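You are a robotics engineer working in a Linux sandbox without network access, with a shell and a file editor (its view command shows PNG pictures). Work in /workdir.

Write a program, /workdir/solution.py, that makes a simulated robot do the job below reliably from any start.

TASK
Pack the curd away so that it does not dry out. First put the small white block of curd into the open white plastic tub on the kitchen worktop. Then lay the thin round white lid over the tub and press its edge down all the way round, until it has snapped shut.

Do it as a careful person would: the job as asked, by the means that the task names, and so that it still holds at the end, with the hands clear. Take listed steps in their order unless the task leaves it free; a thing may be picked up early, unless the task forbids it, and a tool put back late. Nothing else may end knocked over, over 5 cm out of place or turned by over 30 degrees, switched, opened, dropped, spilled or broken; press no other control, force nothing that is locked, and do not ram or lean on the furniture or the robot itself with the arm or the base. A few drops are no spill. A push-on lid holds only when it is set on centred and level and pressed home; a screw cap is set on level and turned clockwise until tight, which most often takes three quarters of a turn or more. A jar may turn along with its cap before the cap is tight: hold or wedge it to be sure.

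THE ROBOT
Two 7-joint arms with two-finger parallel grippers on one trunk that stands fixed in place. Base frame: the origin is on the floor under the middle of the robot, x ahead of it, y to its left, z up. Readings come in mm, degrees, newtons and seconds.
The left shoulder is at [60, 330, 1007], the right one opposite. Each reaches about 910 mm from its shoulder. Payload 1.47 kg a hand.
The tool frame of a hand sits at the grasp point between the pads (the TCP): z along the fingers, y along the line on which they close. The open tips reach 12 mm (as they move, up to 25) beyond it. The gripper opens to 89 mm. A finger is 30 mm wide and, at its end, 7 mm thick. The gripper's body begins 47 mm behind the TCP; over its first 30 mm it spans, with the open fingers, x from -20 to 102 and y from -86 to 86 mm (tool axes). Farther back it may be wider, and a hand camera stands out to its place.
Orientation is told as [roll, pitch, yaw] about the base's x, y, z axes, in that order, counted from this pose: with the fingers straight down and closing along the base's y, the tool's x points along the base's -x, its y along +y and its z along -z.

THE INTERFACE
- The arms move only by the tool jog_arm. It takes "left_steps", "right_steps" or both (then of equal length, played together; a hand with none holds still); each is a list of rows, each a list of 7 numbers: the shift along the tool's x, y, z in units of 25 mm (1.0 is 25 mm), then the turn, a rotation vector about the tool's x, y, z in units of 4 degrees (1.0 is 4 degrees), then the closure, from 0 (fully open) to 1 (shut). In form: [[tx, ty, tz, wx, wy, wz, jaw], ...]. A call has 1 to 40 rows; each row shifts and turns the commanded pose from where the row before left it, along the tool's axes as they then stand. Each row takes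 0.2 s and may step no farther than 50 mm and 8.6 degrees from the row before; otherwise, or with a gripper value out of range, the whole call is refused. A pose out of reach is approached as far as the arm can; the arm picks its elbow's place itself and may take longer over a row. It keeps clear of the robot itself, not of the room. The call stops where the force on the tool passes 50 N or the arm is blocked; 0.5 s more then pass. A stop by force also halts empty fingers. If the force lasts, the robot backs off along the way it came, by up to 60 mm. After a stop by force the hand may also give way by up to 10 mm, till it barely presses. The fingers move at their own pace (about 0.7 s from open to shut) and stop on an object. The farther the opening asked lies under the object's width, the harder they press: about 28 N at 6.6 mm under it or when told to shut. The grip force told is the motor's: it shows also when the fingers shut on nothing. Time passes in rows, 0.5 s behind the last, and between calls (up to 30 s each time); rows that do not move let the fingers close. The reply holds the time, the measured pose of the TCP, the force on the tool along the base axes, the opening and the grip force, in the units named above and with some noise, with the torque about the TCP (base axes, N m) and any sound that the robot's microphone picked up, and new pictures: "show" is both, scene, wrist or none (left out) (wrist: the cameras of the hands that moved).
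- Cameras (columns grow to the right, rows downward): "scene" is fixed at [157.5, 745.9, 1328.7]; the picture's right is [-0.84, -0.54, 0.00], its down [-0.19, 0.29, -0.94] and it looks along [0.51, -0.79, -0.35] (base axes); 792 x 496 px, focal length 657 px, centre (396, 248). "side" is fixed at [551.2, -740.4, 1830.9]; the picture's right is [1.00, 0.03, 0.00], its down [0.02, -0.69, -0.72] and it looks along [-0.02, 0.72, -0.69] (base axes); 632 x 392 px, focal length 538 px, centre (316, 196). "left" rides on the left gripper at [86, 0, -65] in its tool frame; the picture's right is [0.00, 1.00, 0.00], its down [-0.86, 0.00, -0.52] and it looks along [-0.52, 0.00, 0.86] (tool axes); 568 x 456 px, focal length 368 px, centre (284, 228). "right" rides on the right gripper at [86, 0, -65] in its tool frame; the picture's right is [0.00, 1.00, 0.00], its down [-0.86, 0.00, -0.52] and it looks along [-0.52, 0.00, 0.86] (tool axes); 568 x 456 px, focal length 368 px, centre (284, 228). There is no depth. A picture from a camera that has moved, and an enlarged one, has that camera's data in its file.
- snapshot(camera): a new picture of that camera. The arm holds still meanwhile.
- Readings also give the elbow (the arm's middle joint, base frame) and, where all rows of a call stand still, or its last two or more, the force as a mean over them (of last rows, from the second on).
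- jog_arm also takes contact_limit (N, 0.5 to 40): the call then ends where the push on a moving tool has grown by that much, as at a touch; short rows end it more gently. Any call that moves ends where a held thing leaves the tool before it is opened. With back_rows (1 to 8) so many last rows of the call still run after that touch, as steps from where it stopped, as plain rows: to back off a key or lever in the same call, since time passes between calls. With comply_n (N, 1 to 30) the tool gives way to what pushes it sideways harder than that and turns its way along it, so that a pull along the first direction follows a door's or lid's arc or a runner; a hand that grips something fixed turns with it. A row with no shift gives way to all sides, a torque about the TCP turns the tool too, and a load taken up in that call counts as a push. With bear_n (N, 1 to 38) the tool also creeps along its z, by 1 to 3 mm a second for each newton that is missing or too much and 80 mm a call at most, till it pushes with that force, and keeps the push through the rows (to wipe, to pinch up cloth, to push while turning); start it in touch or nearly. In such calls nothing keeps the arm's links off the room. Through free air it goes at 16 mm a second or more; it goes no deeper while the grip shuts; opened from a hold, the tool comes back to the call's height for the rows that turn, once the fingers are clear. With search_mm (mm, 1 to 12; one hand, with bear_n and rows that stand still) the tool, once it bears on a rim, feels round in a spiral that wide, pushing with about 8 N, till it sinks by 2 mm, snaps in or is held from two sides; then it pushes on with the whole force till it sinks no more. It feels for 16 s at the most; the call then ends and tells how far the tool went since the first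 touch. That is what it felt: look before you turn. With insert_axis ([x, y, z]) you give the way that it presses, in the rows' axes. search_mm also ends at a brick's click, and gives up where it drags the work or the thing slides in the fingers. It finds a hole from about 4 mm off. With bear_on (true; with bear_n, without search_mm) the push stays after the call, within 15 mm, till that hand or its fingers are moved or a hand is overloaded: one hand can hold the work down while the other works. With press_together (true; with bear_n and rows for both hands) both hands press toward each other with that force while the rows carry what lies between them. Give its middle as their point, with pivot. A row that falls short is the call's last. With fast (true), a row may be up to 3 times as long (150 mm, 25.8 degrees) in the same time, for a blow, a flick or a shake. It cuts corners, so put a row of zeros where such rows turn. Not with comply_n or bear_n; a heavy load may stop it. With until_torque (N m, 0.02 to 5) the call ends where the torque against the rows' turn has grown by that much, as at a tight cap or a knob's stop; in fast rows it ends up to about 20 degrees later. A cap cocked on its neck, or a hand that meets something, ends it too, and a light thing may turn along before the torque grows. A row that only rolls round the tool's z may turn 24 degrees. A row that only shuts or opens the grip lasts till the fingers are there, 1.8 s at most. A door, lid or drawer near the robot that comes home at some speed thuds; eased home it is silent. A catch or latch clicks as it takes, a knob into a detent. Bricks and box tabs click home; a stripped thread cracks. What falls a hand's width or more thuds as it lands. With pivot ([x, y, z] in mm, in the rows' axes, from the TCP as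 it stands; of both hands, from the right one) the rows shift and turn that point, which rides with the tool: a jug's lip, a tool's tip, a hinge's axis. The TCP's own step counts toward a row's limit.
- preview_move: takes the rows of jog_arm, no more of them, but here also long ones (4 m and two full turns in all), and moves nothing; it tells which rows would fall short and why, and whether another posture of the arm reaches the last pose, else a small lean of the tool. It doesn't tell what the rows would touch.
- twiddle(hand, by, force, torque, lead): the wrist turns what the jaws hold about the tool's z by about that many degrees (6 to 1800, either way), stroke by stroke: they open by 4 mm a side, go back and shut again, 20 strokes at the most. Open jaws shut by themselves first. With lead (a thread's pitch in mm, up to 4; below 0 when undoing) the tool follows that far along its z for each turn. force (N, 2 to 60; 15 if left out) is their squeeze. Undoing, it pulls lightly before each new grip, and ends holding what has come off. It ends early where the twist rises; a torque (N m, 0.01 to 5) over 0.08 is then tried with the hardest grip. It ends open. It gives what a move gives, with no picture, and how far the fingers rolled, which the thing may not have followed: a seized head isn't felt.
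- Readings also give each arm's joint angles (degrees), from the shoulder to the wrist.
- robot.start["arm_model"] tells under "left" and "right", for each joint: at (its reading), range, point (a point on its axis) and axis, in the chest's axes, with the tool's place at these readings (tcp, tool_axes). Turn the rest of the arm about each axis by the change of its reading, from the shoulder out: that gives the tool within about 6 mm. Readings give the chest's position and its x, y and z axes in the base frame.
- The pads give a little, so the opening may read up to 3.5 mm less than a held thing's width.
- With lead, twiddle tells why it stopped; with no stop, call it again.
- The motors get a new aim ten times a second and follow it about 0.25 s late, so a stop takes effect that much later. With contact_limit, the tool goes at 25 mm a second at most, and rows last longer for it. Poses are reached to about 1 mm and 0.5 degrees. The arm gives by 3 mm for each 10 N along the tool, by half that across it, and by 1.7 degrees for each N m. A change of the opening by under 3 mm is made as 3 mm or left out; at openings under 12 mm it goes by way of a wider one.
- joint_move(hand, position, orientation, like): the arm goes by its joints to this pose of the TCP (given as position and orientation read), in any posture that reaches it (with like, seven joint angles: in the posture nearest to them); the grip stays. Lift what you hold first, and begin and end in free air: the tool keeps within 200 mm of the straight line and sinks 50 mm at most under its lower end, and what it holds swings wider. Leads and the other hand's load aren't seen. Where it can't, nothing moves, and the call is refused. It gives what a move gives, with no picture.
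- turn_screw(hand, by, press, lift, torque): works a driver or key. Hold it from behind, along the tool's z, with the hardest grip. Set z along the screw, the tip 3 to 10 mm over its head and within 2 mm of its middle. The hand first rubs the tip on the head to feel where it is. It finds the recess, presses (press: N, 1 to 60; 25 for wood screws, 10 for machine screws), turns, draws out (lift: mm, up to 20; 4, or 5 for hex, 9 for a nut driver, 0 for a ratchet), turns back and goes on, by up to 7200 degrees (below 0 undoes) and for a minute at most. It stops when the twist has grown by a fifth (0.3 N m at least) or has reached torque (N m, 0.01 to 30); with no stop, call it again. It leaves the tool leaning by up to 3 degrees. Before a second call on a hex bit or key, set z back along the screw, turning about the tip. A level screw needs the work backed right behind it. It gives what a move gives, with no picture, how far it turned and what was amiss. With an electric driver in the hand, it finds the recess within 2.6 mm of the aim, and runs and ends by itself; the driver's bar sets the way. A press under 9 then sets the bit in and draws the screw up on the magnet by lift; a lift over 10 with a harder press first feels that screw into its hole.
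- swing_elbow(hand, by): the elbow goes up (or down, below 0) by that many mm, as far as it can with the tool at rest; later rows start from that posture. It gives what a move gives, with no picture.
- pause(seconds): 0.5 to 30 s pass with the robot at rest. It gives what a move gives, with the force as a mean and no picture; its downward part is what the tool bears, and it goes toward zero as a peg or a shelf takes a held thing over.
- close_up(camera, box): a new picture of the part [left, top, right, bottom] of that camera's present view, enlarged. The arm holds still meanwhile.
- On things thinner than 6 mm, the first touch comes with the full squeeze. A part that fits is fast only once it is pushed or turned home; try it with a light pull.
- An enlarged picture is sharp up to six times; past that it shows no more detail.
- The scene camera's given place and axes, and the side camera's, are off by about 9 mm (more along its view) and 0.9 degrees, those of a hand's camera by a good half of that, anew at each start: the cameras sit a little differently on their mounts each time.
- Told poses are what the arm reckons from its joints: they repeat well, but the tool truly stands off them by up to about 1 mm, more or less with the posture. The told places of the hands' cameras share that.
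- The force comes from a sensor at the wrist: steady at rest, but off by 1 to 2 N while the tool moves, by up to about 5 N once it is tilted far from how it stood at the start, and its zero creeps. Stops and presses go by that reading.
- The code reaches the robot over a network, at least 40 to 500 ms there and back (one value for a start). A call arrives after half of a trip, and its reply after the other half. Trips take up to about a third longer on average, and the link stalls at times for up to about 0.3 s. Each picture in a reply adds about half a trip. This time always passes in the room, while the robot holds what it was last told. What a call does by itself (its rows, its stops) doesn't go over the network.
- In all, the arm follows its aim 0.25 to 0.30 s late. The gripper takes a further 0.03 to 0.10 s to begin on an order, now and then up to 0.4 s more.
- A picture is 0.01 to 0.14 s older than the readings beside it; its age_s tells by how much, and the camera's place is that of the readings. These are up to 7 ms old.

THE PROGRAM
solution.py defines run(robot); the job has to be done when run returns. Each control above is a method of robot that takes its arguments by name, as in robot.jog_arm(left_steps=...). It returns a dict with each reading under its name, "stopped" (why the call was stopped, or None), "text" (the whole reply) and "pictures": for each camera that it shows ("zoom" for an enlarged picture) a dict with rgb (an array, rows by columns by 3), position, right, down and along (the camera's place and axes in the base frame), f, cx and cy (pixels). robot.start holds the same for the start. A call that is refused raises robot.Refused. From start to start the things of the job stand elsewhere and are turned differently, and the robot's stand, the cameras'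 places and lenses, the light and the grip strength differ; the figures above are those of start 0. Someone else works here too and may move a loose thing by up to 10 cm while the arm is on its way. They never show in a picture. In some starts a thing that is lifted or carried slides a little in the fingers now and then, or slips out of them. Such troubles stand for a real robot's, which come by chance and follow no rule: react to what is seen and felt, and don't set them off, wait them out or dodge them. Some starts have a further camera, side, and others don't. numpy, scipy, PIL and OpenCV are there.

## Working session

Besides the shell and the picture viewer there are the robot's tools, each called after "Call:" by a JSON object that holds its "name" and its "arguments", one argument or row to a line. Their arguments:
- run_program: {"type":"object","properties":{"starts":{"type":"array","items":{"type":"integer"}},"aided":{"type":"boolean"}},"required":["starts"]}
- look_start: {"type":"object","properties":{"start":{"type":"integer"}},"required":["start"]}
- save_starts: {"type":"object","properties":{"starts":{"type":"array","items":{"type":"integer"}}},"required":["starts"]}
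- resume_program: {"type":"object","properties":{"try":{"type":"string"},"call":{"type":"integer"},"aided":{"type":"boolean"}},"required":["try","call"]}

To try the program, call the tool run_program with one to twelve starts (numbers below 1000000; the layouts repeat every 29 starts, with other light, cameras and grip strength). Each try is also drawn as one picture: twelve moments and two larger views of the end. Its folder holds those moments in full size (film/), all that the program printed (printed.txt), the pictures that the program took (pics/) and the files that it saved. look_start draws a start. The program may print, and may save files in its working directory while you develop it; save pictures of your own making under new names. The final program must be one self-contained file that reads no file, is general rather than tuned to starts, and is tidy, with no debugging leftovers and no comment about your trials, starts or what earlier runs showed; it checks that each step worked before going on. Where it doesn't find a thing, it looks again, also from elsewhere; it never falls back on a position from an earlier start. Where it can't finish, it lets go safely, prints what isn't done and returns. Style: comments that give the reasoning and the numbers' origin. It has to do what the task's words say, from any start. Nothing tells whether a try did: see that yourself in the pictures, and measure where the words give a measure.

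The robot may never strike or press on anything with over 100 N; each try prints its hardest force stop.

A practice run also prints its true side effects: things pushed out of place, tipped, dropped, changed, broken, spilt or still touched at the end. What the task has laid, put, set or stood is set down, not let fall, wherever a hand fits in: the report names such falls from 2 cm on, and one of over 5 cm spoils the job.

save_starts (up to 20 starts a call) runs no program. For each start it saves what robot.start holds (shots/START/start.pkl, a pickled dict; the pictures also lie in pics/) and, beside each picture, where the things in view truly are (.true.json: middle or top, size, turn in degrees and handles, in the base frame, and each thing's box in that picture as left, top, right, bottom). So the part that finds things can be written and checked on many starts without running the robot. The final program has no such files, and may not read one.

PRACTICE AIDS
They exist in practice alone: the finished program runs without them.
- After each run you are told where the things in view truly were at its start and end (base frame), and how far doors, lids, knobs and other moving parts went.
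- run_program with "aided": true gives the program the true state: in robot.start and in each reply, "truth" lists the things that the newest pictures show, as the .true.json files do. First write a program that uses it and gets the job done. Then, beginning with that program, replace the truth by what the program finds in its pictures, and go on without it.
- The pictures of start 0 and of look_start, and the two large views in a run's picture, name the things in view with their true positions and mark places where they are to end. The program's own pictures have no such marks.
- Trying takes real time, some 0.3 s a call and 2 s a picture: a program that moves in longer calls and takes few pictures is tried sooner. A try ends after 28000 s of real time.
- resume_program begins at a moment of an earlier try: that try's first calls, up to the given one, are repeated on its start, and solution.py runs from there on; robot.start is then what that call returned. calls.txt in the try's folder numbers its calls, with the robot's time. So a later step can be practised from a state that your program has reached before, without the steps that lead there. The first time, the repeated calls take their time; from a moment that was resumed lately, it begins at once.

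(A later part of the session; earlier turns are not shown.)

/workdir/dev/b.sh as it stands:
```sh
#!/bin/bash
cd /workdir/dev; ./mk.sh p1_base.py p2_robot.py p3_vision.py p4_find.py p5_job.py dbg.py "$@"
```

```bash
cd /workdir/dev; sed -n 1,380p p5_job.py
```

```text
# ---------------------------------------------------------------- the job

class Job(Hands):
    """The steps of the job, with what is known about the things."""

    def __init__(self, robot):
        super().__init__(robot)
        self.lid = self.curd = None    # where they last lay on the worktop
        self.taken_at = {}             # the pose in which a hand took what it holds, and the lift from there
        self.astray = np.zeros(2)      # how far the robot has moved the tub from its place
        self.aside = np.zeros(2)       # how far it is meant to stand from there, to leave room for the hands
        self.doubted = {}              # where a close look last failed to show a thing
        self.unpressed = [-30, 0, 30, 210, 180, 150]    # the sides of the lid whose edge is still to be pressed

    # ---- finding things

    def survey(self):
        """Find the furniture and the things, and correct the cameras' mounts."""
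        views = {}
        for hand in ("right", "left"):    # high over the worktop's front, the camera straight down
            position = np.array([590.0, 190.0 * SIDE[hand], 1130.0])
            self.transfer(hand, self.arms[hand].postures(position, downward(180, -CAMERA_TILT))[0])
            views[hand] = self.picture(hand)
        self.map_room(views)
        middle = np.array([self.room.edge + 150, 0.0])
        tub, lid = (max((find_ring(view, radius, z, middle, 450) for view in views.values()),
                        key=lambda ring: ring.share) for radius, z in ((TUB_R, RIM), (LID_R, TOP + LID_H)))
        self.room.tub = tub.centre if tub.share > 0.33 else None    # first guesses: each gets a closer look
        self.lid = lid.centre if lid.share > 0.33 else None
        curd = find_curd(views["left"], self.room, self.lid)
        self.curd = None if curd is None else curd[0]
        self.calibrate("right", self.locate_lid, LID_R, TOP + LID_H)
        self.calibrate("left", self.locate_tub, TUB_R, RIM)
        self.map_room({hand: view.remounted(self.mount[hand]) for hand, view in views.items()})
        return True

    def map_room(self, views):
        edges = [find_edge(view, 545.0, 120.0, view.position[1] + np.arange(-200, 200, 4.0))
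                 for view in views.values()]
        edges = [edge for edge in edges if edge is not None]
        if not edges:
            raise Failed("the worktop's edge is not to be seen")
        edge, tub = float(np.mean(edges)), self.room.tub
        crate = find_crate(views["left"], edge)
        self.room = Room(edge, crate, find_seam(views.values(), edge, crate))
        self.room.tub = tub

    def calibrate(self, hand, locate, radius, z):
        """Fit the camera's mount to four views of one circle; again if the thing moved between them."""
        for _ in range(3):
            rings = [locate(hand)]
            centre = at(rings[0].centre, z)
            for swing, slant in ((-50, 8), (50, 8), (0, 22)):
                rings.append(find_ring(self.look(hand, centre, 280.0, swing, slant), radius, z, centre, 25))
            if min(ring.share for ring in rings) > 0.6:
                mount, misfit = fit_mount(rings)
                if misfit < 0.9:
                    self.mount[hand] = mount
                    return
        raise Failed(f"the {hand} camera's views do not agree")

    def locate(self, hand, what, last, z, find):
        """Look at a thing where it last was, else search the worktop; ends with the camera over it.

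        `find(view)` gives the thing's place and a description of it, or None.
        """
        if not self.holds(OTHER[hand]):
            self.park(OTHER[hand])
        room = self.room
        ys = np.arange(room.end + 160, room.crate, 170.0)[::-SIDE[hand]]
        places = [((room.edge + x, y), 380.0 - (z - TOP) / 2) for x in (140, 260) for y in ys]
        if last is not None:
            places = [(last, 280.0), (last, 380.0)] + places
        for place, height in places:
            try:
                for _ in range(3):
                    found = find(self.look(hand, at(place, z), height))
                    if found is None:
                        break
                    if distance(found[0], place) < 30 and height == 280.0:
                        return found[1]
                    place, height = found[0], 280.0
            except OutOfReach:
                continue
        raise Failed(f"the {what} is not to be found")

    def locate_tub(self, hand="left"):
        """The rim of the open tub."""
        def find(view):
            ring = find_ring(view, TUB_R, RIM, view.on_plane(view.centre, RIM), 260)
            if ring.share > 0.3 and is_covered(view, ring.centre):    # that is the lid, held up
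                ring = find_ring(view, TUB_R, RIM, ring.centre, 260, beyond=40)
            return (ring.centre, ring) if ring.share > 0.55 and not is_covered(view, ring.centre) else None
        ring = self.locate(hand, "tub", self.room.tub, RIM, find)
        self.note_tub(ring.centre)
        return ring

    def note_tub(self, place):
        if self.knocked:    # otherwise someone else has moved it, and it may stay there
            self.astray += place - self.room.tub
        self.room.tub, self.knocked = place, False

    def locate_lid(self, hand="right"):
        """The lid on the worktop."""
        def find(view):
            ring = find_ring(view, LID_R, TOP + LID_H, view.on_plane(view.centre, TOP), 260)
            return (ring.centre, ring) if ring.share > 0.55 else None
        ring = self.locate(hand, "lid", self.lid, TOP + LID_H, find)
        self.lid = ring.centre
        return ring

    def locate_curd(self, hand):
        """Notes the curd's place and gives its turn and outline."""
        def find(view):
            found = find_curd(view, self.room, self.lid)
            return None if found is None else (found[0], found)
        self.curd, yaw, outline = self.locate(hand, "curd", self.curd, TOP + CURD_H / 2, find)
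        return yaw, outline

    def confirm(self, what, place, seen):
        """Fail if a close look does not show a thing, unless the look from above has found it there once more."""
        if not seen and (what not in self.doubted or distance(self.doubted[what], place) > 5):
            self.doubted[what] = place
            raise Failed(f"the {what} is no longer where it was")

    def lid_on_tub(self):
        """The lid's middle if it lies on the tub, else None. The tub is then found by its foot, from aslant."""
        self.park("right")
        place = self.room.tub
        for _ in range(3):
            lid = find_ring(self.look("left", at(place, RIM)), LID_R, LID_SEATED, place, 130)
            log('on tub', lid.centre - self.room.tub, lid.share, lid.scale, is_covered(lid.view, lid.centre))
            if lid.share < 0.5 or not is_covered(lid.view, lid.centre):
                return None
            if distance(lid.centre, place) < 15:
                break
            place = lid.centre
        for around in (0, -55, 45):    # the white foot does not show against the worktop's white front
            view = self.look("left", at(lid.centre, RIM - 40), 300.0, slant=36, around=around)
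            foot = find_ring(view, TUB_FOOT_R, TOP, lid.centre, 60)
            log('foot', foot.centre, foot.share, 'lid', lid.centre)
            if foot.share > 0.22:
                break
        self.note_tub(foot.centre if foot.share > 0.22 else lid.centre)
        return lid.centre

    # ---- the curd

    def space(self, place):
        """How much room the curd would have round it at this place on the worktop."""
        gap = self.room.clearance(np.array([[*place[:2], TOP + CURD_H / 2, CURD_R]]), worktop=False)
        gap = min(gap, place[0] - self.room.edge - 25)
        return gap if self.lid is None else min(gap, distance(place, self.lid) - LID_R - CURD_R)

    def plan_grasp(self, hand, yaw):
        """Opening, posture before the grasp, grasp pose and the two legs of the lift; None if no grasp fits.

        Best is an upright hand square to the curd's faces with room all round; in a corner the
        hand may lean, stand a little askew or off the middle, and open less.
        """
        options = [(0.5 * abs(lean) + abs(sideways) + 0.4 * abs(askew) + 1.5 * abs(aside) - spare,
                    yaw + 90 * quarter + askew, lean, sideways, aside, CURD_W + 0.45 * abs(askew) + 2 * spare)
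                   for lean, sideways, quarter, askew, aside, spare in itertools.product(
                       range(-48, 49, 8), (0, -10, 10), range(4), range(-36, 37, 12), (0, -10, 10), (14, 9))]
        out = max(30 * bearing(np.arange(0, 360, 30.0)), key=lambda shift: self.space(self.curd + shift[:2]))
        best, shut = None, hand_balls(44)
        for cost, heading, lean, sideways, aside, opening in sorted(options):
            if best is not None and cost - 15 > best[0]:
                break
            axes, opening = downward(heading, lean, sideways), min(opening, OPEN)
            grasp = (at(self.curd, TOP + CURD_H / 2) + aside * bearing(heading)
                     - axes[:, 2] * (tip_reach(46) + CURD_H / 2 - OVERLAP))
            balls = placed(shut, grasp, axes)
            grasp += max(TOP + 4 - (balls[:, 2] - balls[:, 3]).min(), 0) * axes[:, 2] / axes[2, 2]
            shape = hand_balls(opening)
            gap = self.room.clearance(placed(shape, grasp, axes), worktop=False)
            if gap < 3 or best is not None and cost - min(gap, 15) > best[0]:
                continue
            before = self.posture(hand, grasp - 70 * axes[:, 2], axes, 4.0, shape)
            gap = -1 if before is None else self.sweep(hand, before, [grasp], shape, worktop=False)
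            start = None if gap < 3 else self.arms[hand].solve(grasp, axes, before)
            if start is None:
                continue
            shape = np.vstack([shut, self.holding_curd(grasp, axes)])
            for free, back in itertools.product((0, 1), (0, 50)):    # out of a corner first, if need be, then up
                lift = [grasp + free * out + 15 * UP, grasp + free * out + [-back, 0, CARRY - TOP]]
                least = min(gap, self.sweep(hand, start, lift, shape, worktop=False))
                # Well in from the worktop's edge, a curd that slips does not fall to the floor.
                risk = 0.1 * max(self.room.edge + 70 - lift[1][0], 0)
                total = cost - min(least, 15) + free + back / 50 + risk + self.strain(hand, start)
                if least > 3 and (best is None or total < best[0]):
                    best = total, opening, before, grasp, axes, lift
        return None if best is None else best[1:]

    def holding_curd(self, position, axes):
        """The curd as balls in the frame of a tool that has this pose."""
        centre = axes.T @ (at(self.curd, TOP + CURD_H / 2) - position)
        across = np.cross(axes.T @ UP, [0, 1, 0])
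        return np.array([[*(centre + a * across + [0, b, 0]), CURD_H / 2] for a in (-8, 8) for b in (-8, 8)])

    def strain(self, hand, joints):
        """A cost for postures near a joint's end or at full stretch, where the arm would swing its elbow about."""
        arm = self.arms[hand]
        spare = min((joints - arm.low).min(), (arm.high - joints).min())
        return 0.5 * max(20 - spare, 0) + 0.3 * max(45 - joints[3], 0)

    def choose_grasp(self, yaw):
        """The hand and its plan: the left, or the right where only that one fits. None if neither does."""
        plans = ((hand, self.plan_grasp(hand, yaw)) for hand in SIDE)
        return next((pair for pair in plans if pair[1] is not None), None)

    def slide_tub(self, by):
        """Draw the open tub along with the shut left fingers against the inside of its wall."""
        heading = np.degrees(np.arctan2(by[1], by[0]))
        spot = at(self.room.tub, RIM - 25) + 30 * bearing(heading)
        pull = at(by, 0) + 23 * bearing(heading)    # a finger's flat meets the wall 53 mm from the axis
        joints, axes = self.upright("left", spot, 0.0, heading + np.array([90, 270, 45, 135, 225, 315]),
                                    [55 * UP, 0 * UP, pull, pull + 55 * UP])
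        self.park("right")
        self.grip("left", 0.0)
        self.transfer("left", joints)
        self.knocked = True
        if not self.line("left", spot - fingertip(axes, 0.0), axes, step=4.0, contact_limit=2.0):
            self.shift("left", pull, step=4.0, contact_limit=5.0)
            self.shift("left", -10 * bearing(heading))
        self.shift("left", 60 * UP)

    def move_tub(self, places, fits):
        """Slide the open tub to the first of these places that it can get to and where `fits()`. False if there is none."""
        room, tub = self.room, self.room.tub
        things = [(place, r) for place, r in ((self.curd, CURD_R), (self.lid, LID_R)) if place is not None]

        def space(place):
            return min(room.clearance(np.array([[*place, RIM - 30, TUB_R]]), tub=False, worktop=False),
                       place[0] - room.edge - 45, *(distance(place, p) - r - TUB_FOOT_R for p, r in things))

        places = [place for place in places if min(map(space, np.linspace(tub, place, 10))) > min(space(tub) - 2, 8)]
        for place in places[:40]:
            room.tub = place - 5 * (place - tub) / max(distance(place, tub), 5)    # it may fall a little short
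            good = fits()
            room.tub = tub
            if good:
                self.slide_tub(place - tub)
                return True
        return False

    def make_way(self, yaw):
        """Slide the tub aside, by as little as lets a hand reach the curd behind it."""
        rounds = [self.room.tub + length * bearing(np.arange(0, 360, 20.0))[:, :2] for length in (45, 90, 135)]
        places = [place for ring in rounds for place in sorted(ring, key=lambda p: -distance(p, self.curd))[:8]]
        if not self.move_tub(places, lambda: self.choose_grasp(yaw) is not None):
            raise Failed("the curd lies where no hand fits")

    def squeeze_curd(self, hand, width):
        """Grip a curd of this width with about 2.5 N.

        It weighs 1.3 N and is held from 1.5 N on. It dents from 7 N on, which the jaws reach when
        they bounce on a grip of 4 N, or step on while in touch: so each try starts from clear of it.
        """
        for under in (8, 9, 10, 12, 14, 17):    # 3 mm for the outline's lumps, then 2 mm for each newton
            self.grip(hand, width + 8)
            self.grip(hand, width - under)
            log('squeeze', width, width - under, self.state[hand + "_finger_force"])
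            if self.squeeze(hand) > 1.6:
                return
        raise Failed("the fingers closed on nothing")

    def take_curd(self, hand, plan, yaw, outline):
        opening, before, grasp, axes, lift = plan
        self.park(OTHER[hand])
        self.grip(hand, opening)
        self.transfer(hand, before)
        self.move(hand, grasp - 48 * axes[:, 2], axes)
        self.confirm("curd", self.curd, curd_is_at(self.picture(hand), self.curd, yaw))    # from just above it
        if self.line(hand, grasp, axes, step=3.0, contact_limit=3.0):
            raise Failed("the fingers met something beside the curd")
        self.squeeze_curd(hand, np.ptp(outline @ axes[:2, 1]))
        self.load[hand], self.taken_at[hand] = self.holding_curd(*self.pose(hand)), (grasp, axes, lift)
        self.move(hand, lift[0], step=5.0)
        self.move(hand, lift[1], step=15.0)

    def plan_drop(self, hand):
        """Posture over the tub and pose inside it, for the least fall with the curd about level."""
        now = self.pose(hand)[1]
        held_yaw = np.degrees(np.arctan2(-now[0, 1], now[1, 1]))
        held_lean = np.degrees(np.arcsin(now[:, 2] @ bearing(held_yaw)))
        curd = self.load[hand]
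        shape = np.vstack([hand_balls(self.width(hand) + 9), curd])
        options = []
        for lean, aside in itertools.product(range(-32, 33, 4), (-16, -8, 0, 8, 16)):
            axes = downward(0, lean)
            balls = placed(curd, 0, axes)
            position = at([aside, 0] - balls[:, :2].mean(0), RIM + 60)
            while wall_gap(placed(shape, position - UP, axes)) > 2 and position[2] > TOP + 40:
                position -= UP
            fall = position[2] + (balls[:, 2] - balls[:, 3]).min() - TUB_FLOOR
            for change in range(-180, 180, 20):
                cost = fall + 0.3 * abs(lean - held_lean) + 0.02 * abs(change) + 0.05 * abs(aside)
                options.append((cost, fall, held_yaw + change, lean, position))
        best = None
        for cost, fall, yaw, lean, position in sorted(options, key=lambda option: option[0]):
            if best is not None and cost > best[0] or fall > 75:
                continue
            axes, inside = downward(yaw, lean), at(self.room.tub, 0) + turn(UP * yaw) @ position
            over = self.posture(hand, inside + (CARRY - TUB_FLOOR - fall) * UP, axes, 8.0, shape)
            if over is not None and self.sweep(hand, over, [inside], shape, tub=False) > 6:
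                cost += self.strain(hand, over)
                if best is None or cost < best[0]:
                    best = cost, over, inside, axes
        if best is None:
            raise Failed("the tub stands where the hand does not fit")
        return best[1:]

    def lower_curd(self, hand):
        self.check_held(hand)
        over, inside, axes = self.plan_drop(hand)
        above = self.arms[hand].forward(over)[0]
        if self.sweep(hand, self.joints(hand), [above, inside], axes=axes, tub=False) > 6:
            self.move(hand, above, axes, step=15.0)    # slowly: a curd that slips should not be flung at the tub
        else:
            self.transfer(hand, over)
        height = above[2]
        # Look for the rim once with the curd just above it, and again before letting go.
        for z, step in ((height - 22, 10.0), (inside[2] + 35, 5.0)):
            if self.line(hand, at(inside, z), axes, step, contact_limit=3.0):
                raise Failed("the curd met something or slipped on its way into the tub")
            ring = find_ring(self.picture(hand), TUB_R, RIM, self.room.tub, 20)
            log('rim', ring.centre - self.room.tub, ring.share, ring.scale)
            self.confirm("tub", self.room.tub, ring.share > 0.25 and distance(ring.centre, self.room.tub) < 10)
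        self.line(hand, inside, axes, step=4.0, contact_limit=3.0)
        # The hand is too wide to reach the floor: opened step by step, it lets the curd slide down the pads.
        width = self.width(hand)
        for wider in (2.6, 5.8, 9.0):
            self.grip(hand, width + wider)
        self.load[hand] = NOTHING
        self.move(hand, at(inside, height), step=15.0)

    def pack_curd(self):
        """One try at the first step. True once the curd is seen in the tub."""
        hand = next((hand for hand in SIDE if self.holds(hand)), None)
        ring = self.locate_tub(hand or "left")
        log('relief', floor_relief(ring.view, ring.centre), is_covered(ring.view, ring.centre), self.astray)
        if hand is not None:
            self.lower_curd(hand)
        elif self.taken_at and floor_relief(ring.view, ring.centre) > 0.02:
            self.curd = None
            return True
        else:
            yaw, outline = self.locate_curd("left")
            choice = self.choose_grasp(yaw)
            if choice is None:
                self.make_way(yaw)
            else:
                self.take_curd(*choice, yaw, outline)
                self.lower_curd(choice[0])
        return False

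    # ---- the lid

    def upright(self, hand, spot, width, yaws, way, tilt=np.eye(3), twist=0.0):
        """Posture and axes that put the fingertips on `spot`, with the most room along `way` (shifts from there).

        The first `yaws` are preferred. Narrow fingers lean a little, so that they touch with one known
        edge; open ones may stand flat.
        """
        best = None
        shape = np.vstack([placed(hand_balls(width), 0, turn(UP * angle)) for angle in {-twist, 0.0, twist}])
        leans = (0,) * (width == OPEN) + (8, -8, 16, -16, 24, -24, 32, -32, 40, -40)
        for lean, (rank, yaw) in itertools.product(leans, enumerate(yaws)):
            if best is not None and 0.5 * (abs(lean) + rank) - 20 > best[0]:
                continue
            axes = tilt @ downward(yaw, lean)
            position = spot - fingertip(axes, width)
            joints = self.posture(hand, position + way[0], axes, 4.0, shape)
            if joints is None:
                continue
            gap = self.sweep(hand, joints, [position + shift for shift in way[1:]], shape, worktop=False,
                             tub=spot[2] < RIM - 30)
            cost = 0.5 * (abs(lean) + rank) - min(gap, 20) + self.strain(hand, joints)
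            if gap > 3 and (best is None or cost < best[0]):
```

```bash
cd /workdir/dev; sed -n 381,740p p5_job.py; cat dbg.py
```

```text
                best = cost, joints, axes
        if best is None:
            raise OutOfReach(f"the {hand} hand does not fit at {np.round(spot[:2])}")
        return best[1:]

    def draw_lid_to_edge(self):
        """Slide the lid under two fingertips until about 40 mm of it stand over the worktop's edge.

        True if it lies upside down, as it may after a fall: its plate is then felt 6 mm lower.
        """
        room, upturned = self.room, None
        for _ in range(6):
            view = self.locate_lid("right").view
            edge = find_edge(view, room.edge, 25.0, self.lid[1] + np.r_[-150:-80:2.0, 80:150:2.0])
            edge = room.edge if edge is None or abs(edge - room.edge) > 8 else edge
            there = 12 < self.lid[0] - edge < 40 and distance(self.lid, room.tub) > LID_R + TUB_R + 20
            if there and upturned is not None:
                return upturned
            # Aimed 26 mm inside the edge, since the fingers slip a little on the lid; clear of the tub.
            goal = np.array([edge + 26, self.lid[1]])
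            while distance(goal, room.tub) < LID_R + TUB_R + 35:
                goal[1] -= 5
            least = min(distance(self.lid, room.tub) - 2, LID_R + TUB_R + 5)
            for swerve in (0, 15, 30, 45, 60, 75, 90):
                pull = turn(UP * swerve) @ at(goal - self.lid, 0)
                if min(distance(self.lid + part * pull[:2], room.tub) for part in np.linspace(0, 1, 12)) > least:
                    break
            spot = np.array([max(self.lid[0], edge + 26), self.lid[1], TOP + LID_H])    # press only over the worktop
            joints, axes = self.upright("right", spot, 40.0, range(0, 360, 30), [50 * UP, 0 * UP, pull, pull + 50 * UP])
            self.grip("right", 40.0)
            self.transfer("right", joints)
            touch = spot - fingertip(axes, 40.0)
            met, position = self.touch_down("right", touch, axes), self.pose("right")[0]
            log('lid felt', met, position[2] - touch[2])
            upturned = None
            if met and position[2] < touch[2] + 4:    # else the fingers are not on the lid
                upturned = bool(position[2] < touch[2] - 3)
                if not there:
                    self.rub("right", position + pull, axes, 5.0, step=5.0)
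            self.shift("right", 55 * UP)
        raise Failed("the lid does not come to the worktop's edge")

    def plan_pinch(self, upturned):
        """Posture before the pinch, its pose and the way up from there; the hand is rolled over for an upturned lid."""
        arm, best = self.arms["right"], None
        shape, carrying = hand_balls(35.0), np.vstack([hand_balls(LID_H), lid_balls(PINCHED)])
        for heading in sorted(range(-40, 41, 5), key=abs):
            axes = level(heading) @ turn(UP * 180 * upturned)
            pinch = at(self.lid, TOP + LID_H / 2) - axes @ PINCHED
            joints = self.posture("right", pinch - 50 * axes[:, 2], axes, 5.0, shape)
            if joints is None:
                continue
            below = shape[shape[:, :3] @ axes[2] < 0]    # the lower finger passes under the lid, before the edge
            gap = min(self.sweep("right", joints, [pinch], shape, worktop=False),
                      self.room.clearance(placed(below, pinch, axes)))
            start = arm.solve(pinch + 22 * UP, axes, joints) if gap > 3 else None
            if start is None:
                continue
            # It comes in over the worktop before it rises, so that it lands there if it slips.
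            for (low, high), right in itertools.product(((50, 120), (50, 85), (25, 50), (0, 0)), (0, 50)):
                cost = 0.2 * abs(heading) - min(gap, 15) + self.strain("right", joints) - 0.1 * high + 0.02 * right
                if best is not None and cost > best[0]:
                    continue
                lift = [pinch + shift for shift in ([0, 0, 22], [low, -right / 2, 22], [high, -right, CARRY - TOP])]
                top = arm.solve(lift[-1], axes, start) if self.sweep("right", start, lift[1:], carrying) > 5 else None
                if top is not None and (not upturned or min(self.gap("right", q, carrying) for q in arm.roll(top)) > 20):
                    best = cost, joints, pinch, axes, lift
        if best is None:
            raise Failed("the lid lies where no pinch fits")
        return best[1:]

    def pinch_lid(self, upturned):
        """Take the overhanging part between level fingers, lift it and turn it right side up."""
        joints, pinch, axes, lift = self.plan_pinch(upturned)
        self.grip("right", 35.0)
        self.transfer("right", joints)
        if self.line("right", pinch, axes, step=5.0, contact_limit=5.0):
            raise Failed("the fingers met something before the lid")
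        self.move("right", pinch, axes, within=1.2)
        self.grip("right", 0.0)
        if not 5 < self.width("right") < 14:
            raise Failed("the lid is not between the fingers")
        self.load["right"], self.taken_at["right"] = lid_balls(PINCHED), (pinch, axes, lift)
        for position, step in zip(lift, (6.0, 15.0, 15.0)):
            self.move("right", position, axes, step)
        if upturned:
            arm = self.arms["right"]
            for joints in arm.roll(self.joints("right"))[6::6]:
                self.move("right", lift[-1], arm.forward(joints)[1])
            self.taken_at["right"] = pinch, self.pose("right")[1], lift

    def watch_lid(self):
        """The held lid's middle in the tool frame, from the left camera, which also checks that the tub stayed."""
        self.check_held("right")
        position, axes = self.pose("right")
        view = self.picture("left")
        middle = position + axes @ PINCHED - 3 * UP    # it sags
        lid = find_ring(view, LID_R, middle[2] + LID_H / 2, middle, 50)
        tub = find_ring(view, TUB_R, RIM, self.room.tub, 120, beyond=25)
        log('watch', lid.centre - middle[:2], lid.share, lid.scale, 'tub', tub.centre - self.room.tub, tub.share)
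        if lid.share < 0.5:
            raise Failed("the lid is not to be seen in the fingers")
        self.confirm("tub", self.room.tub, tub.share < 0.42 or distance(tub.centre, lid.centre) < 20)    # no rim beside the lid
        return axes.T @ (at(lid.centre, middle[2] + 3) - position)

    def lay_lid(self):
        """Hook the lid's far edge over the rim, let go and draw the fingers out."""
        hand = "right"
        heading = self.plan_laying(self.joints(hand))
        axes, ahead = level(heading), bearing(heading)
        beyond = at(self.room.tub, 0) + OVERSHOOT * ahead
        self.move(hand, at(beyond, CARRY + LID_H / 2) - axes @ PINCHED, axes, step=15.0)
        held = self.watch_lid()
        axes = level(heading, DIP)
        laid = at(beyond - axes @ held, LAID)
        self.move(hand, laid + 12 * UP, axes, step=6.0, within=1.5)
        self.move(hand, laid, axes, step=3.0, within=1.5)
        self.watch_lid()
        # Drawn back against the rim, the far skirt centres the light tub under the lid.
        self.knocked = True
        self.move(hand, laid - (OVERSHOOT + 3) * ahead, axes, step=2.0)
        self.grip(hand, 15.0)
        self.load[hand] = NOTHING
        self.shift(hand, -40 * ahead, step=10.0)
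        self.shift(hand, -25 * ahead + 30 * UP)

    def plan_laying(self, start):
        """The heading from which the level hand, coming from this posture, best reaches the tub."""
        arm, shape = self.arms["right"], np.vstack([hand_balls(LID_H), lid_balls(PINCHED)])
        best, now = None, arm.forward(start)[1]
        for heading in range(-40, 61, 10):
            axes = level(heading)
            over = at(self.room.tub, CARRY + LID_H / 2) + OVERSHOOT * axes[:, 2] - axes @ PINCHED
            way = [over, at(over, LAID), at(over, LAID) - 70 * axes[:, 2]]
            gap = self.sweep("right", start, way, shape, axes, tub=False)
            joints = arm.solve(over, axes, start) if gap > 5 else None
            if joints is not None:
                cost = 0.1 * np.linalg.norm(turn_between(now, axes)) - min(gap, 25) + self.strain("right", joints)
                if best is None or cost < best[0]:
                    best = cost, heading
        if best is None:
            raise OutOfReach("the tub stands where the lid cannot be brought")
        return best[1]

    def lid_fits(self):
        """True if the tub stands where the lid can be laid, felt all over and twisted."""
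        room = self.room
        top = at(room.tub, LID_SEATED)
        try:
            start = self.arms["right"].postures(np.array([room.edge - 50, -150, CARRY]), level(0))[0]
            heading = self.plan_laying(start)
            self.upright("left", top, OPEN, heading + SEESAW, [70 * UP, -8 * UP], twist=TWIST + 4)
            for spot in top + 48 * bearing(np.arange(0, 360, 90.0)):
                self.upright("left", spot, 20.0, self.azimuth("left", spot) + ANY_WAY, [70 * UP, -8 * UP])
        except OutOfReach:
            return False
        return True

    def place_tub(self):
        """Slide the open tub back to its place, or as near to it as leaves room for the lid. True if it was moved."""
        if distance(self.astray, self.aside) < ASTRAY and self.lid_fits():
            return False
        home = self.room.tub - self.astray
        shifts = [length * bearing(angle)[:2] for length in (20, 35, 60, 90) for angle in (180, 150, 210, 120, 240, 90, 270)]
        places = [home + shift for shift in [0] + shifts if distance(home + shift, self.room.tub) > 12]
        moved = self.move_tub(places, self.lid_fits)
        if moved:
            self.locate_tub()
            self.aside = self.astray * (np.linalg.norm(self.astray) > 12)
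        return moved

    @contextlib.contextmanager
    def on_lid(self, offset, width, yaws=None, tilt=np.eye(3), twist=0.0, pull=np.zeros(3)):
        """Stand the left fingertips on the lid, `offset` from the tub's axis, and give its height there.

        Room is kept for the hand to `twist` and `pull` while it is down; afterward it is lifted.
        """
        hand, room = "left", self.room
        spot = at(room.tub, LID_SEATED) + offset
        if yaws is None:
            yaws = self.azimuth(hand, spot) + ANY_WAY
        joints, axes = self.upright(hand, spot, width, yaws, [70 * UP, -8 * UP, pull], tilt, twist)
        self.grip(hand, width)
        self.transfer(hand, joints)
        if self.snapped:    # each press shifts the light tub by a millimetre or so
            lid = find_ring(self.picture(hand), LID_R, LID_SEATED, room.tub, 20)
            log('hover', lid.centre - room.tub, lid.share, lid.scale, 'true', np.array(TRUTH['cream tub cap']['centre'][:2]) - room.tub if TRUTH else '')
            seen = lid.share > 0.4 and distance(lid.centre, room.tub) < 8
            self.confirm("lid", room.tub, seen)
            if seen:
                spot += at(lid.centre - room.tub, 0)
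                self.note_tub(lid.centre)
        if not self.touch_down(hand, spot - fingertip(axes, width), axes):
            raise Failed("the fingers did not meet the lid")
        self.knocked = True
        log('touch', offset[:2], self.pose(hand)[0][2] + fingertip(axes, width)[2])
        yield self.pose(hand)[0][2] + fingertip(axes, width)[2]
        self.shift(hand, 45 * UP)

    def lid_height(self, offset):
        with self.on_lid(offset, 20.0) as height:
            return height

    def seat_lid(self, lid):
        """One try at making the lid's skirt drop all round the rim. True if it has.

        The skirt has under 1 mm of play and binds at some turns. Until it drops, it hangs outside
        the rim on one side and lies on it, 5 mm higher, on the other. With a fingertip on either side,
        the lid is drawn toward the middle and twisted to and fro, so lightly that the tub stays behind.
        """
        off = at(lid - self.room.tub, 0)
        if np.linalg.norm(off) < 4:    # too little for the camera to tell the side: feel for it
            if self.lid_height(np.zeros(3)) < LID_SEATED + 2:
                return True
            ways = bearing(np.arange(0, 360, 90.0))
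            off = -np.array([self.lid_height(48 * way) for way in ways]) @ ways
            off /= np.linalg.norm(off) + 1e-6
        low, length = np.degrees(np.arctan2(off[1], off[0])), np.linalg.norm(off)
        tilt = turn(2.5 * bearing(low + 90))    # keeps the low side of the skirt 3 mm under the rim
        with self.on_lid(off / 2, OPEN, low + SEESAW, tilt, TWIST, -off):
            axis, (position, axes) = at(self.room.tub, 0), self.pose("left")
            for pull, angle in ((0.0, 0.0), (1.0, TWIST), (3.0, -TWIST), (4.0, 0.0)):
                spin = turn(UP * angle)
                goal = axis + spin @ (position - axis) - (length + pull) * bearing(low)
                self.rub("left", goal, spin @ axes, 1.4, step=0.7)
        return False

    def draw_tub(self, by):
        """Slide the covered tub under both open fingertips; at 5 N, the lid takes it along."""
        with self.on_lid(np.zeros(3), OPEN, pull=at(by, 0)):
            position, axes = self.pose("left")
            self.rub("left", position + at(by, 0), axes, 5.0, step=3.0)

    def press(self, offset, side, force):
        """Press straight down with both open fingertips, `offset` from the middle; gives the lid's height before it.

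        `side` is counted from the arm's line of reach; where the hand does not fit, it is taken a little farther round.
        """
        room = self.room
        for yaw in self.azimuth("left", room.tub) + side + np.array([0, 12, -12, 24, -24, 36, -36]):
            way = bearing(yaw)
            reach = min(offset, max(room.tub[0] - room.edge - 15, 0) / max(-way[0], 1e-6))    # stay over the worktop
            with contextlib.suppress(OutOfReach), self.on_lid(reach * way, OPEN, (yaw, yaw + 180)) as height:
                met = self.shift("left", -24 * UP, step=1.0, contact_limit=force)
                if not met and self.state["left_contact_force"][2] < force / 2:
                    raise Failed("the lid gave way under the fingers")
                return height
        raise Failed("the hand does not fit over the lid's edge")

    def press_shut(self):
        """Press across the lid, then two points of its edge at a time, all the way round."""
        for force in (26.0, 34.0):    # it snaps at about 20 N; a push on one side alone would only rock it
            if not self.snapped:
                self.press(0.0, 0.0, force)
        if not self.snapped:
            raise Failed("the lid does not snap")
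        # Fingers 89 mm apart and 40 mm from the middle stand on the lid's edge, over the tub's
        # rim, while their joint push stays within the tub's foot and cannot tip it.
        while self.unpressed:
            if self.press(40.0, self.unpressed[0], 26.0) > LID_SEATED + 2.5:
                raise Failed("the lid's edge stood up")
            self.unpressed.pop(0)
        self.aside *= 20 / max(np.linalg.norm(self.aside), 20)    # the room for the hands is no longer needed

    def close_tub(self):
        """One try at the second step, from whatever state the lid is in. True once it is shut."""
        if self.holds("right"):
            self.draw_lid_aside()
            self.locate_tub()
            if self.pose("right")[1][2, 1] > 0.9 and self.lid_fits():    # the lid is right side up
                self.lay_lid()
            else:
                self.put_back("right")
            return False
        lid = self.lid_on_tub()
        log('astray', self.astray, self.aside)
        if lid is None:
            self.locate_tub()
            if not self.place_tub():
                upturned = self.draw_lid_to_edge()
                self.locate_tub()
                self.pinch_lid(upturned)
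                self.lay_lid()
        elif distance(self.astray, self.aside) > ASTRAY and distance(lid, self.room.tub) < 15:
            self.draw_tub(self.aside - self.astray)
        elif not self.unpressed:
            return distance(lid, self.room.tub) < 5
        elif self.snapped or self.seat_lid(lid):
            self.press_shut()
        return False

    def draw_lid_aside(self):
        """Take the held lid out of the camera's view of the tub, toward where it was picked up."""
        position, axes = self.pose("right")
        way = at(self.lid - (position + axes @ PINCHED)[:2], 0) + [60, 0, 0]
        self.move("right", position + way * min(1, 170 / np.linalg.norm(way)), step=15.0)

    # ---- the whole

    def until_done(self, step, tries):
        """Repeat a step, each time from a fresh look, until it says that it is done."""
        trouble = "it did not come right"
        for _ in range(tries):
            try:
                if step():
                    return
            except (Failed, self.robot.Refused) as failed:
                trouble = str(failed)
                print(f"Trying again: {trouble}.")
                log('FAILED', trouble)
                for hand in SIDE:
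                    self.back_off(hand)
        raise Failed(trouble)

    def put_back(self, hand):
        """Set what a hand still holds down where it was taken."""
        position, axes, lift = self.taken_at[hand]
        if self.pose(hand)[0][2] > RIM:
            over = self.posture(hand, lift[-1], axes, 3.0)
            if over is None:
                raise Failed("there is no way back to where it lay")
            self.transfer(hand, over)
        for goal in [*lift[-2::-1], position]:
            if self.line(hand, goal, axes, step=3.0, contact_limit=3.0):
                break
        self.grip(hand, self.width(hand) + 20)
        self.load[hand] = NOTHING
        self.shift(hand, -70 * axes[:, 2])

    def stand_clear(self):
        for hand in SIDE:
            try:
                if self.holds(hand):
                    self.put_back(hand)
                self.park(hand)
            except (Failed, self.robot.Refused) as failed:
                print(f"The {hand} hand stays where it is: {failed}.")


def run(robot):
    job = Job(robot)
    steps = [("find the things", job.survey, 3),
             ("put the curd into the tub", job.pack_curd, 12),
             ("lay the lid on and press it shut", job.close_tub, 18)]
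    try:
        while steps:
            job.until_done(*steps[0][1:])
            steps.pop(0)
        print("The curd is in the tub; the lid has snapped shut and is pressed down all the way round.")
    except (Failed, robot.Refused) as failed:
        print(f"Not done: {'; '.join(name for name, _, _ in steps)}. The last trouble: {failed}.")
    job.stand_clear()
# ---- development logging (not part of the final program)
import pickle, json, sys, time as _time
LOG = open('log.txt', 'w')
TRUTH = {}
def log(*a):
    print(*a, file=LOG, flush=True)
def _f(v): return ','.join('%.1f' % x for x in v)
_call = Hands.call
_N = [0]
def _logged(self, control, **a):
    _N[0] += 1
    try:
        r = _call(self, control, **a)
    except self.robot.Refused as e:
        log(_N[0], control, 'REFUSED', str(e)[:300]); _N[0] -= 1; raise
    for t in r.get('truth', []): TRUTH[t['name']] = t
    hs = [h for h in SIDE if a.get('hand') == h or a.get('camera') == h or h + '_steps' in a]
    who = '>'.join(reversed([f for f in [sys._getframe(k).f_code.co_name for k in (1, 2, 3)] if f not in ('jog',)]))
    tr = ' | '.join('%s %s t%s y%s' % (t['name'][-3:], _f(t['centre']), t['tilt'], t['yaw']) for t in r.get('truth', []) if t['name'] in ('curd block', 'cream tub', 'cream tub cap'))
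    r0, r = r, {**self.state, 'stopped': None, **r}
    for h in hs:
        log(_N[0], who, h[0], 't%.0f' % r['time'], 'p', _f(r[h + '_position']), 'o', _f(r[h + '_orientation']), 'F', _f(r[h + '_contact_force']), 'w', r[h + '_gripper_width'], 'ff', r[h + '_finger_force'], 'STOP' if r['stopped'] else '', '|', tr)
        if control == 'joint_move':
            log('     q', _f(r[h + '_joint angles']), 'dq %.1f' % np.abs(np.array(r[h + '_joint angles']) - a['like']).max())
    ex = [l for l in r['text'].split('\n') if not l.startswith(('left_', 'right_', 'time', 'chest', 'truth')) and 'joints allow' not in l and 'as much as was asked' not in l and l.strip()]
    if ex and control != 'snapshot': log('   >>', [e[:200] for e in ex])
    if control == 'snapshot':
        h = a['camera']
        pickle.dump(dict(picture=r['pictures'][h], hand=h, shape=self.shape(h), room=(self.room.edge,self.room.crate,self.room.end,self.room.tub), lid=self.lid, curd=self.curd, mount=self.mount.get(h), truth=dict(TRUTH), who=who, pose=self.pose(h) if h in SIDE else None), open('v%03d.pkl' % _N[0], 'wb'))
    return r0
Hands.call = _logged
```

```bash
cd /workdir/dev; ./b.sh; python3 -m py_compile ../solution.py && echo ok; cat sm.sh; cat lg.sh
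```

```text
ok
#!/bin/bash
# sm.sh RUNGLOB : short summary of logs
cd /workdir/runs
for d in $1; do echo "== $d"; grep -E "${2:-^(on tub|touch|FAILED|squeeze|hover|relief)|heard|lay_lid>shift|wiggle}" $d/log.txt | sed -E 's/([0-9]\.[0-9]{1})[0-9]+/\1/g; s/\| ock[^|]*//; s/ o [-0-9.,]+//; s/ w [0-9.]+ ff [0-9.]+//; s/,891.0 t0//; s/ F [-0-9.,]+//; s/\.0\b//g; s/ +/ /g' | cut -c1-130 | awk '/^touch|^hover|^squeeze|^relief/{printf "%s; ",$0; next}{print}'; echo; done
#!/bin/bash
# lg.sh RUNGLOB from to [drop: ock|tub|cap regex]
cd /workdir/runs/; d=$(ls -d $1 | tail -1)
grep -v '^     q' $d/log.txt | awk -v a=$2 -v b=$3 '{if($1+0>0)n=$1+0; if(n>=a&&n<=b)print}' | sed -E "s/<module>>//; s/run>//; s/\| (${4:-xxx}) [^|]*//g; s/,891.0 t0 y[-0-9.]*//; s/ y[-0-9.]+( |$)/ /g; s/\.0\b//g; s/move>line/mv/" | cut -c1-200
```

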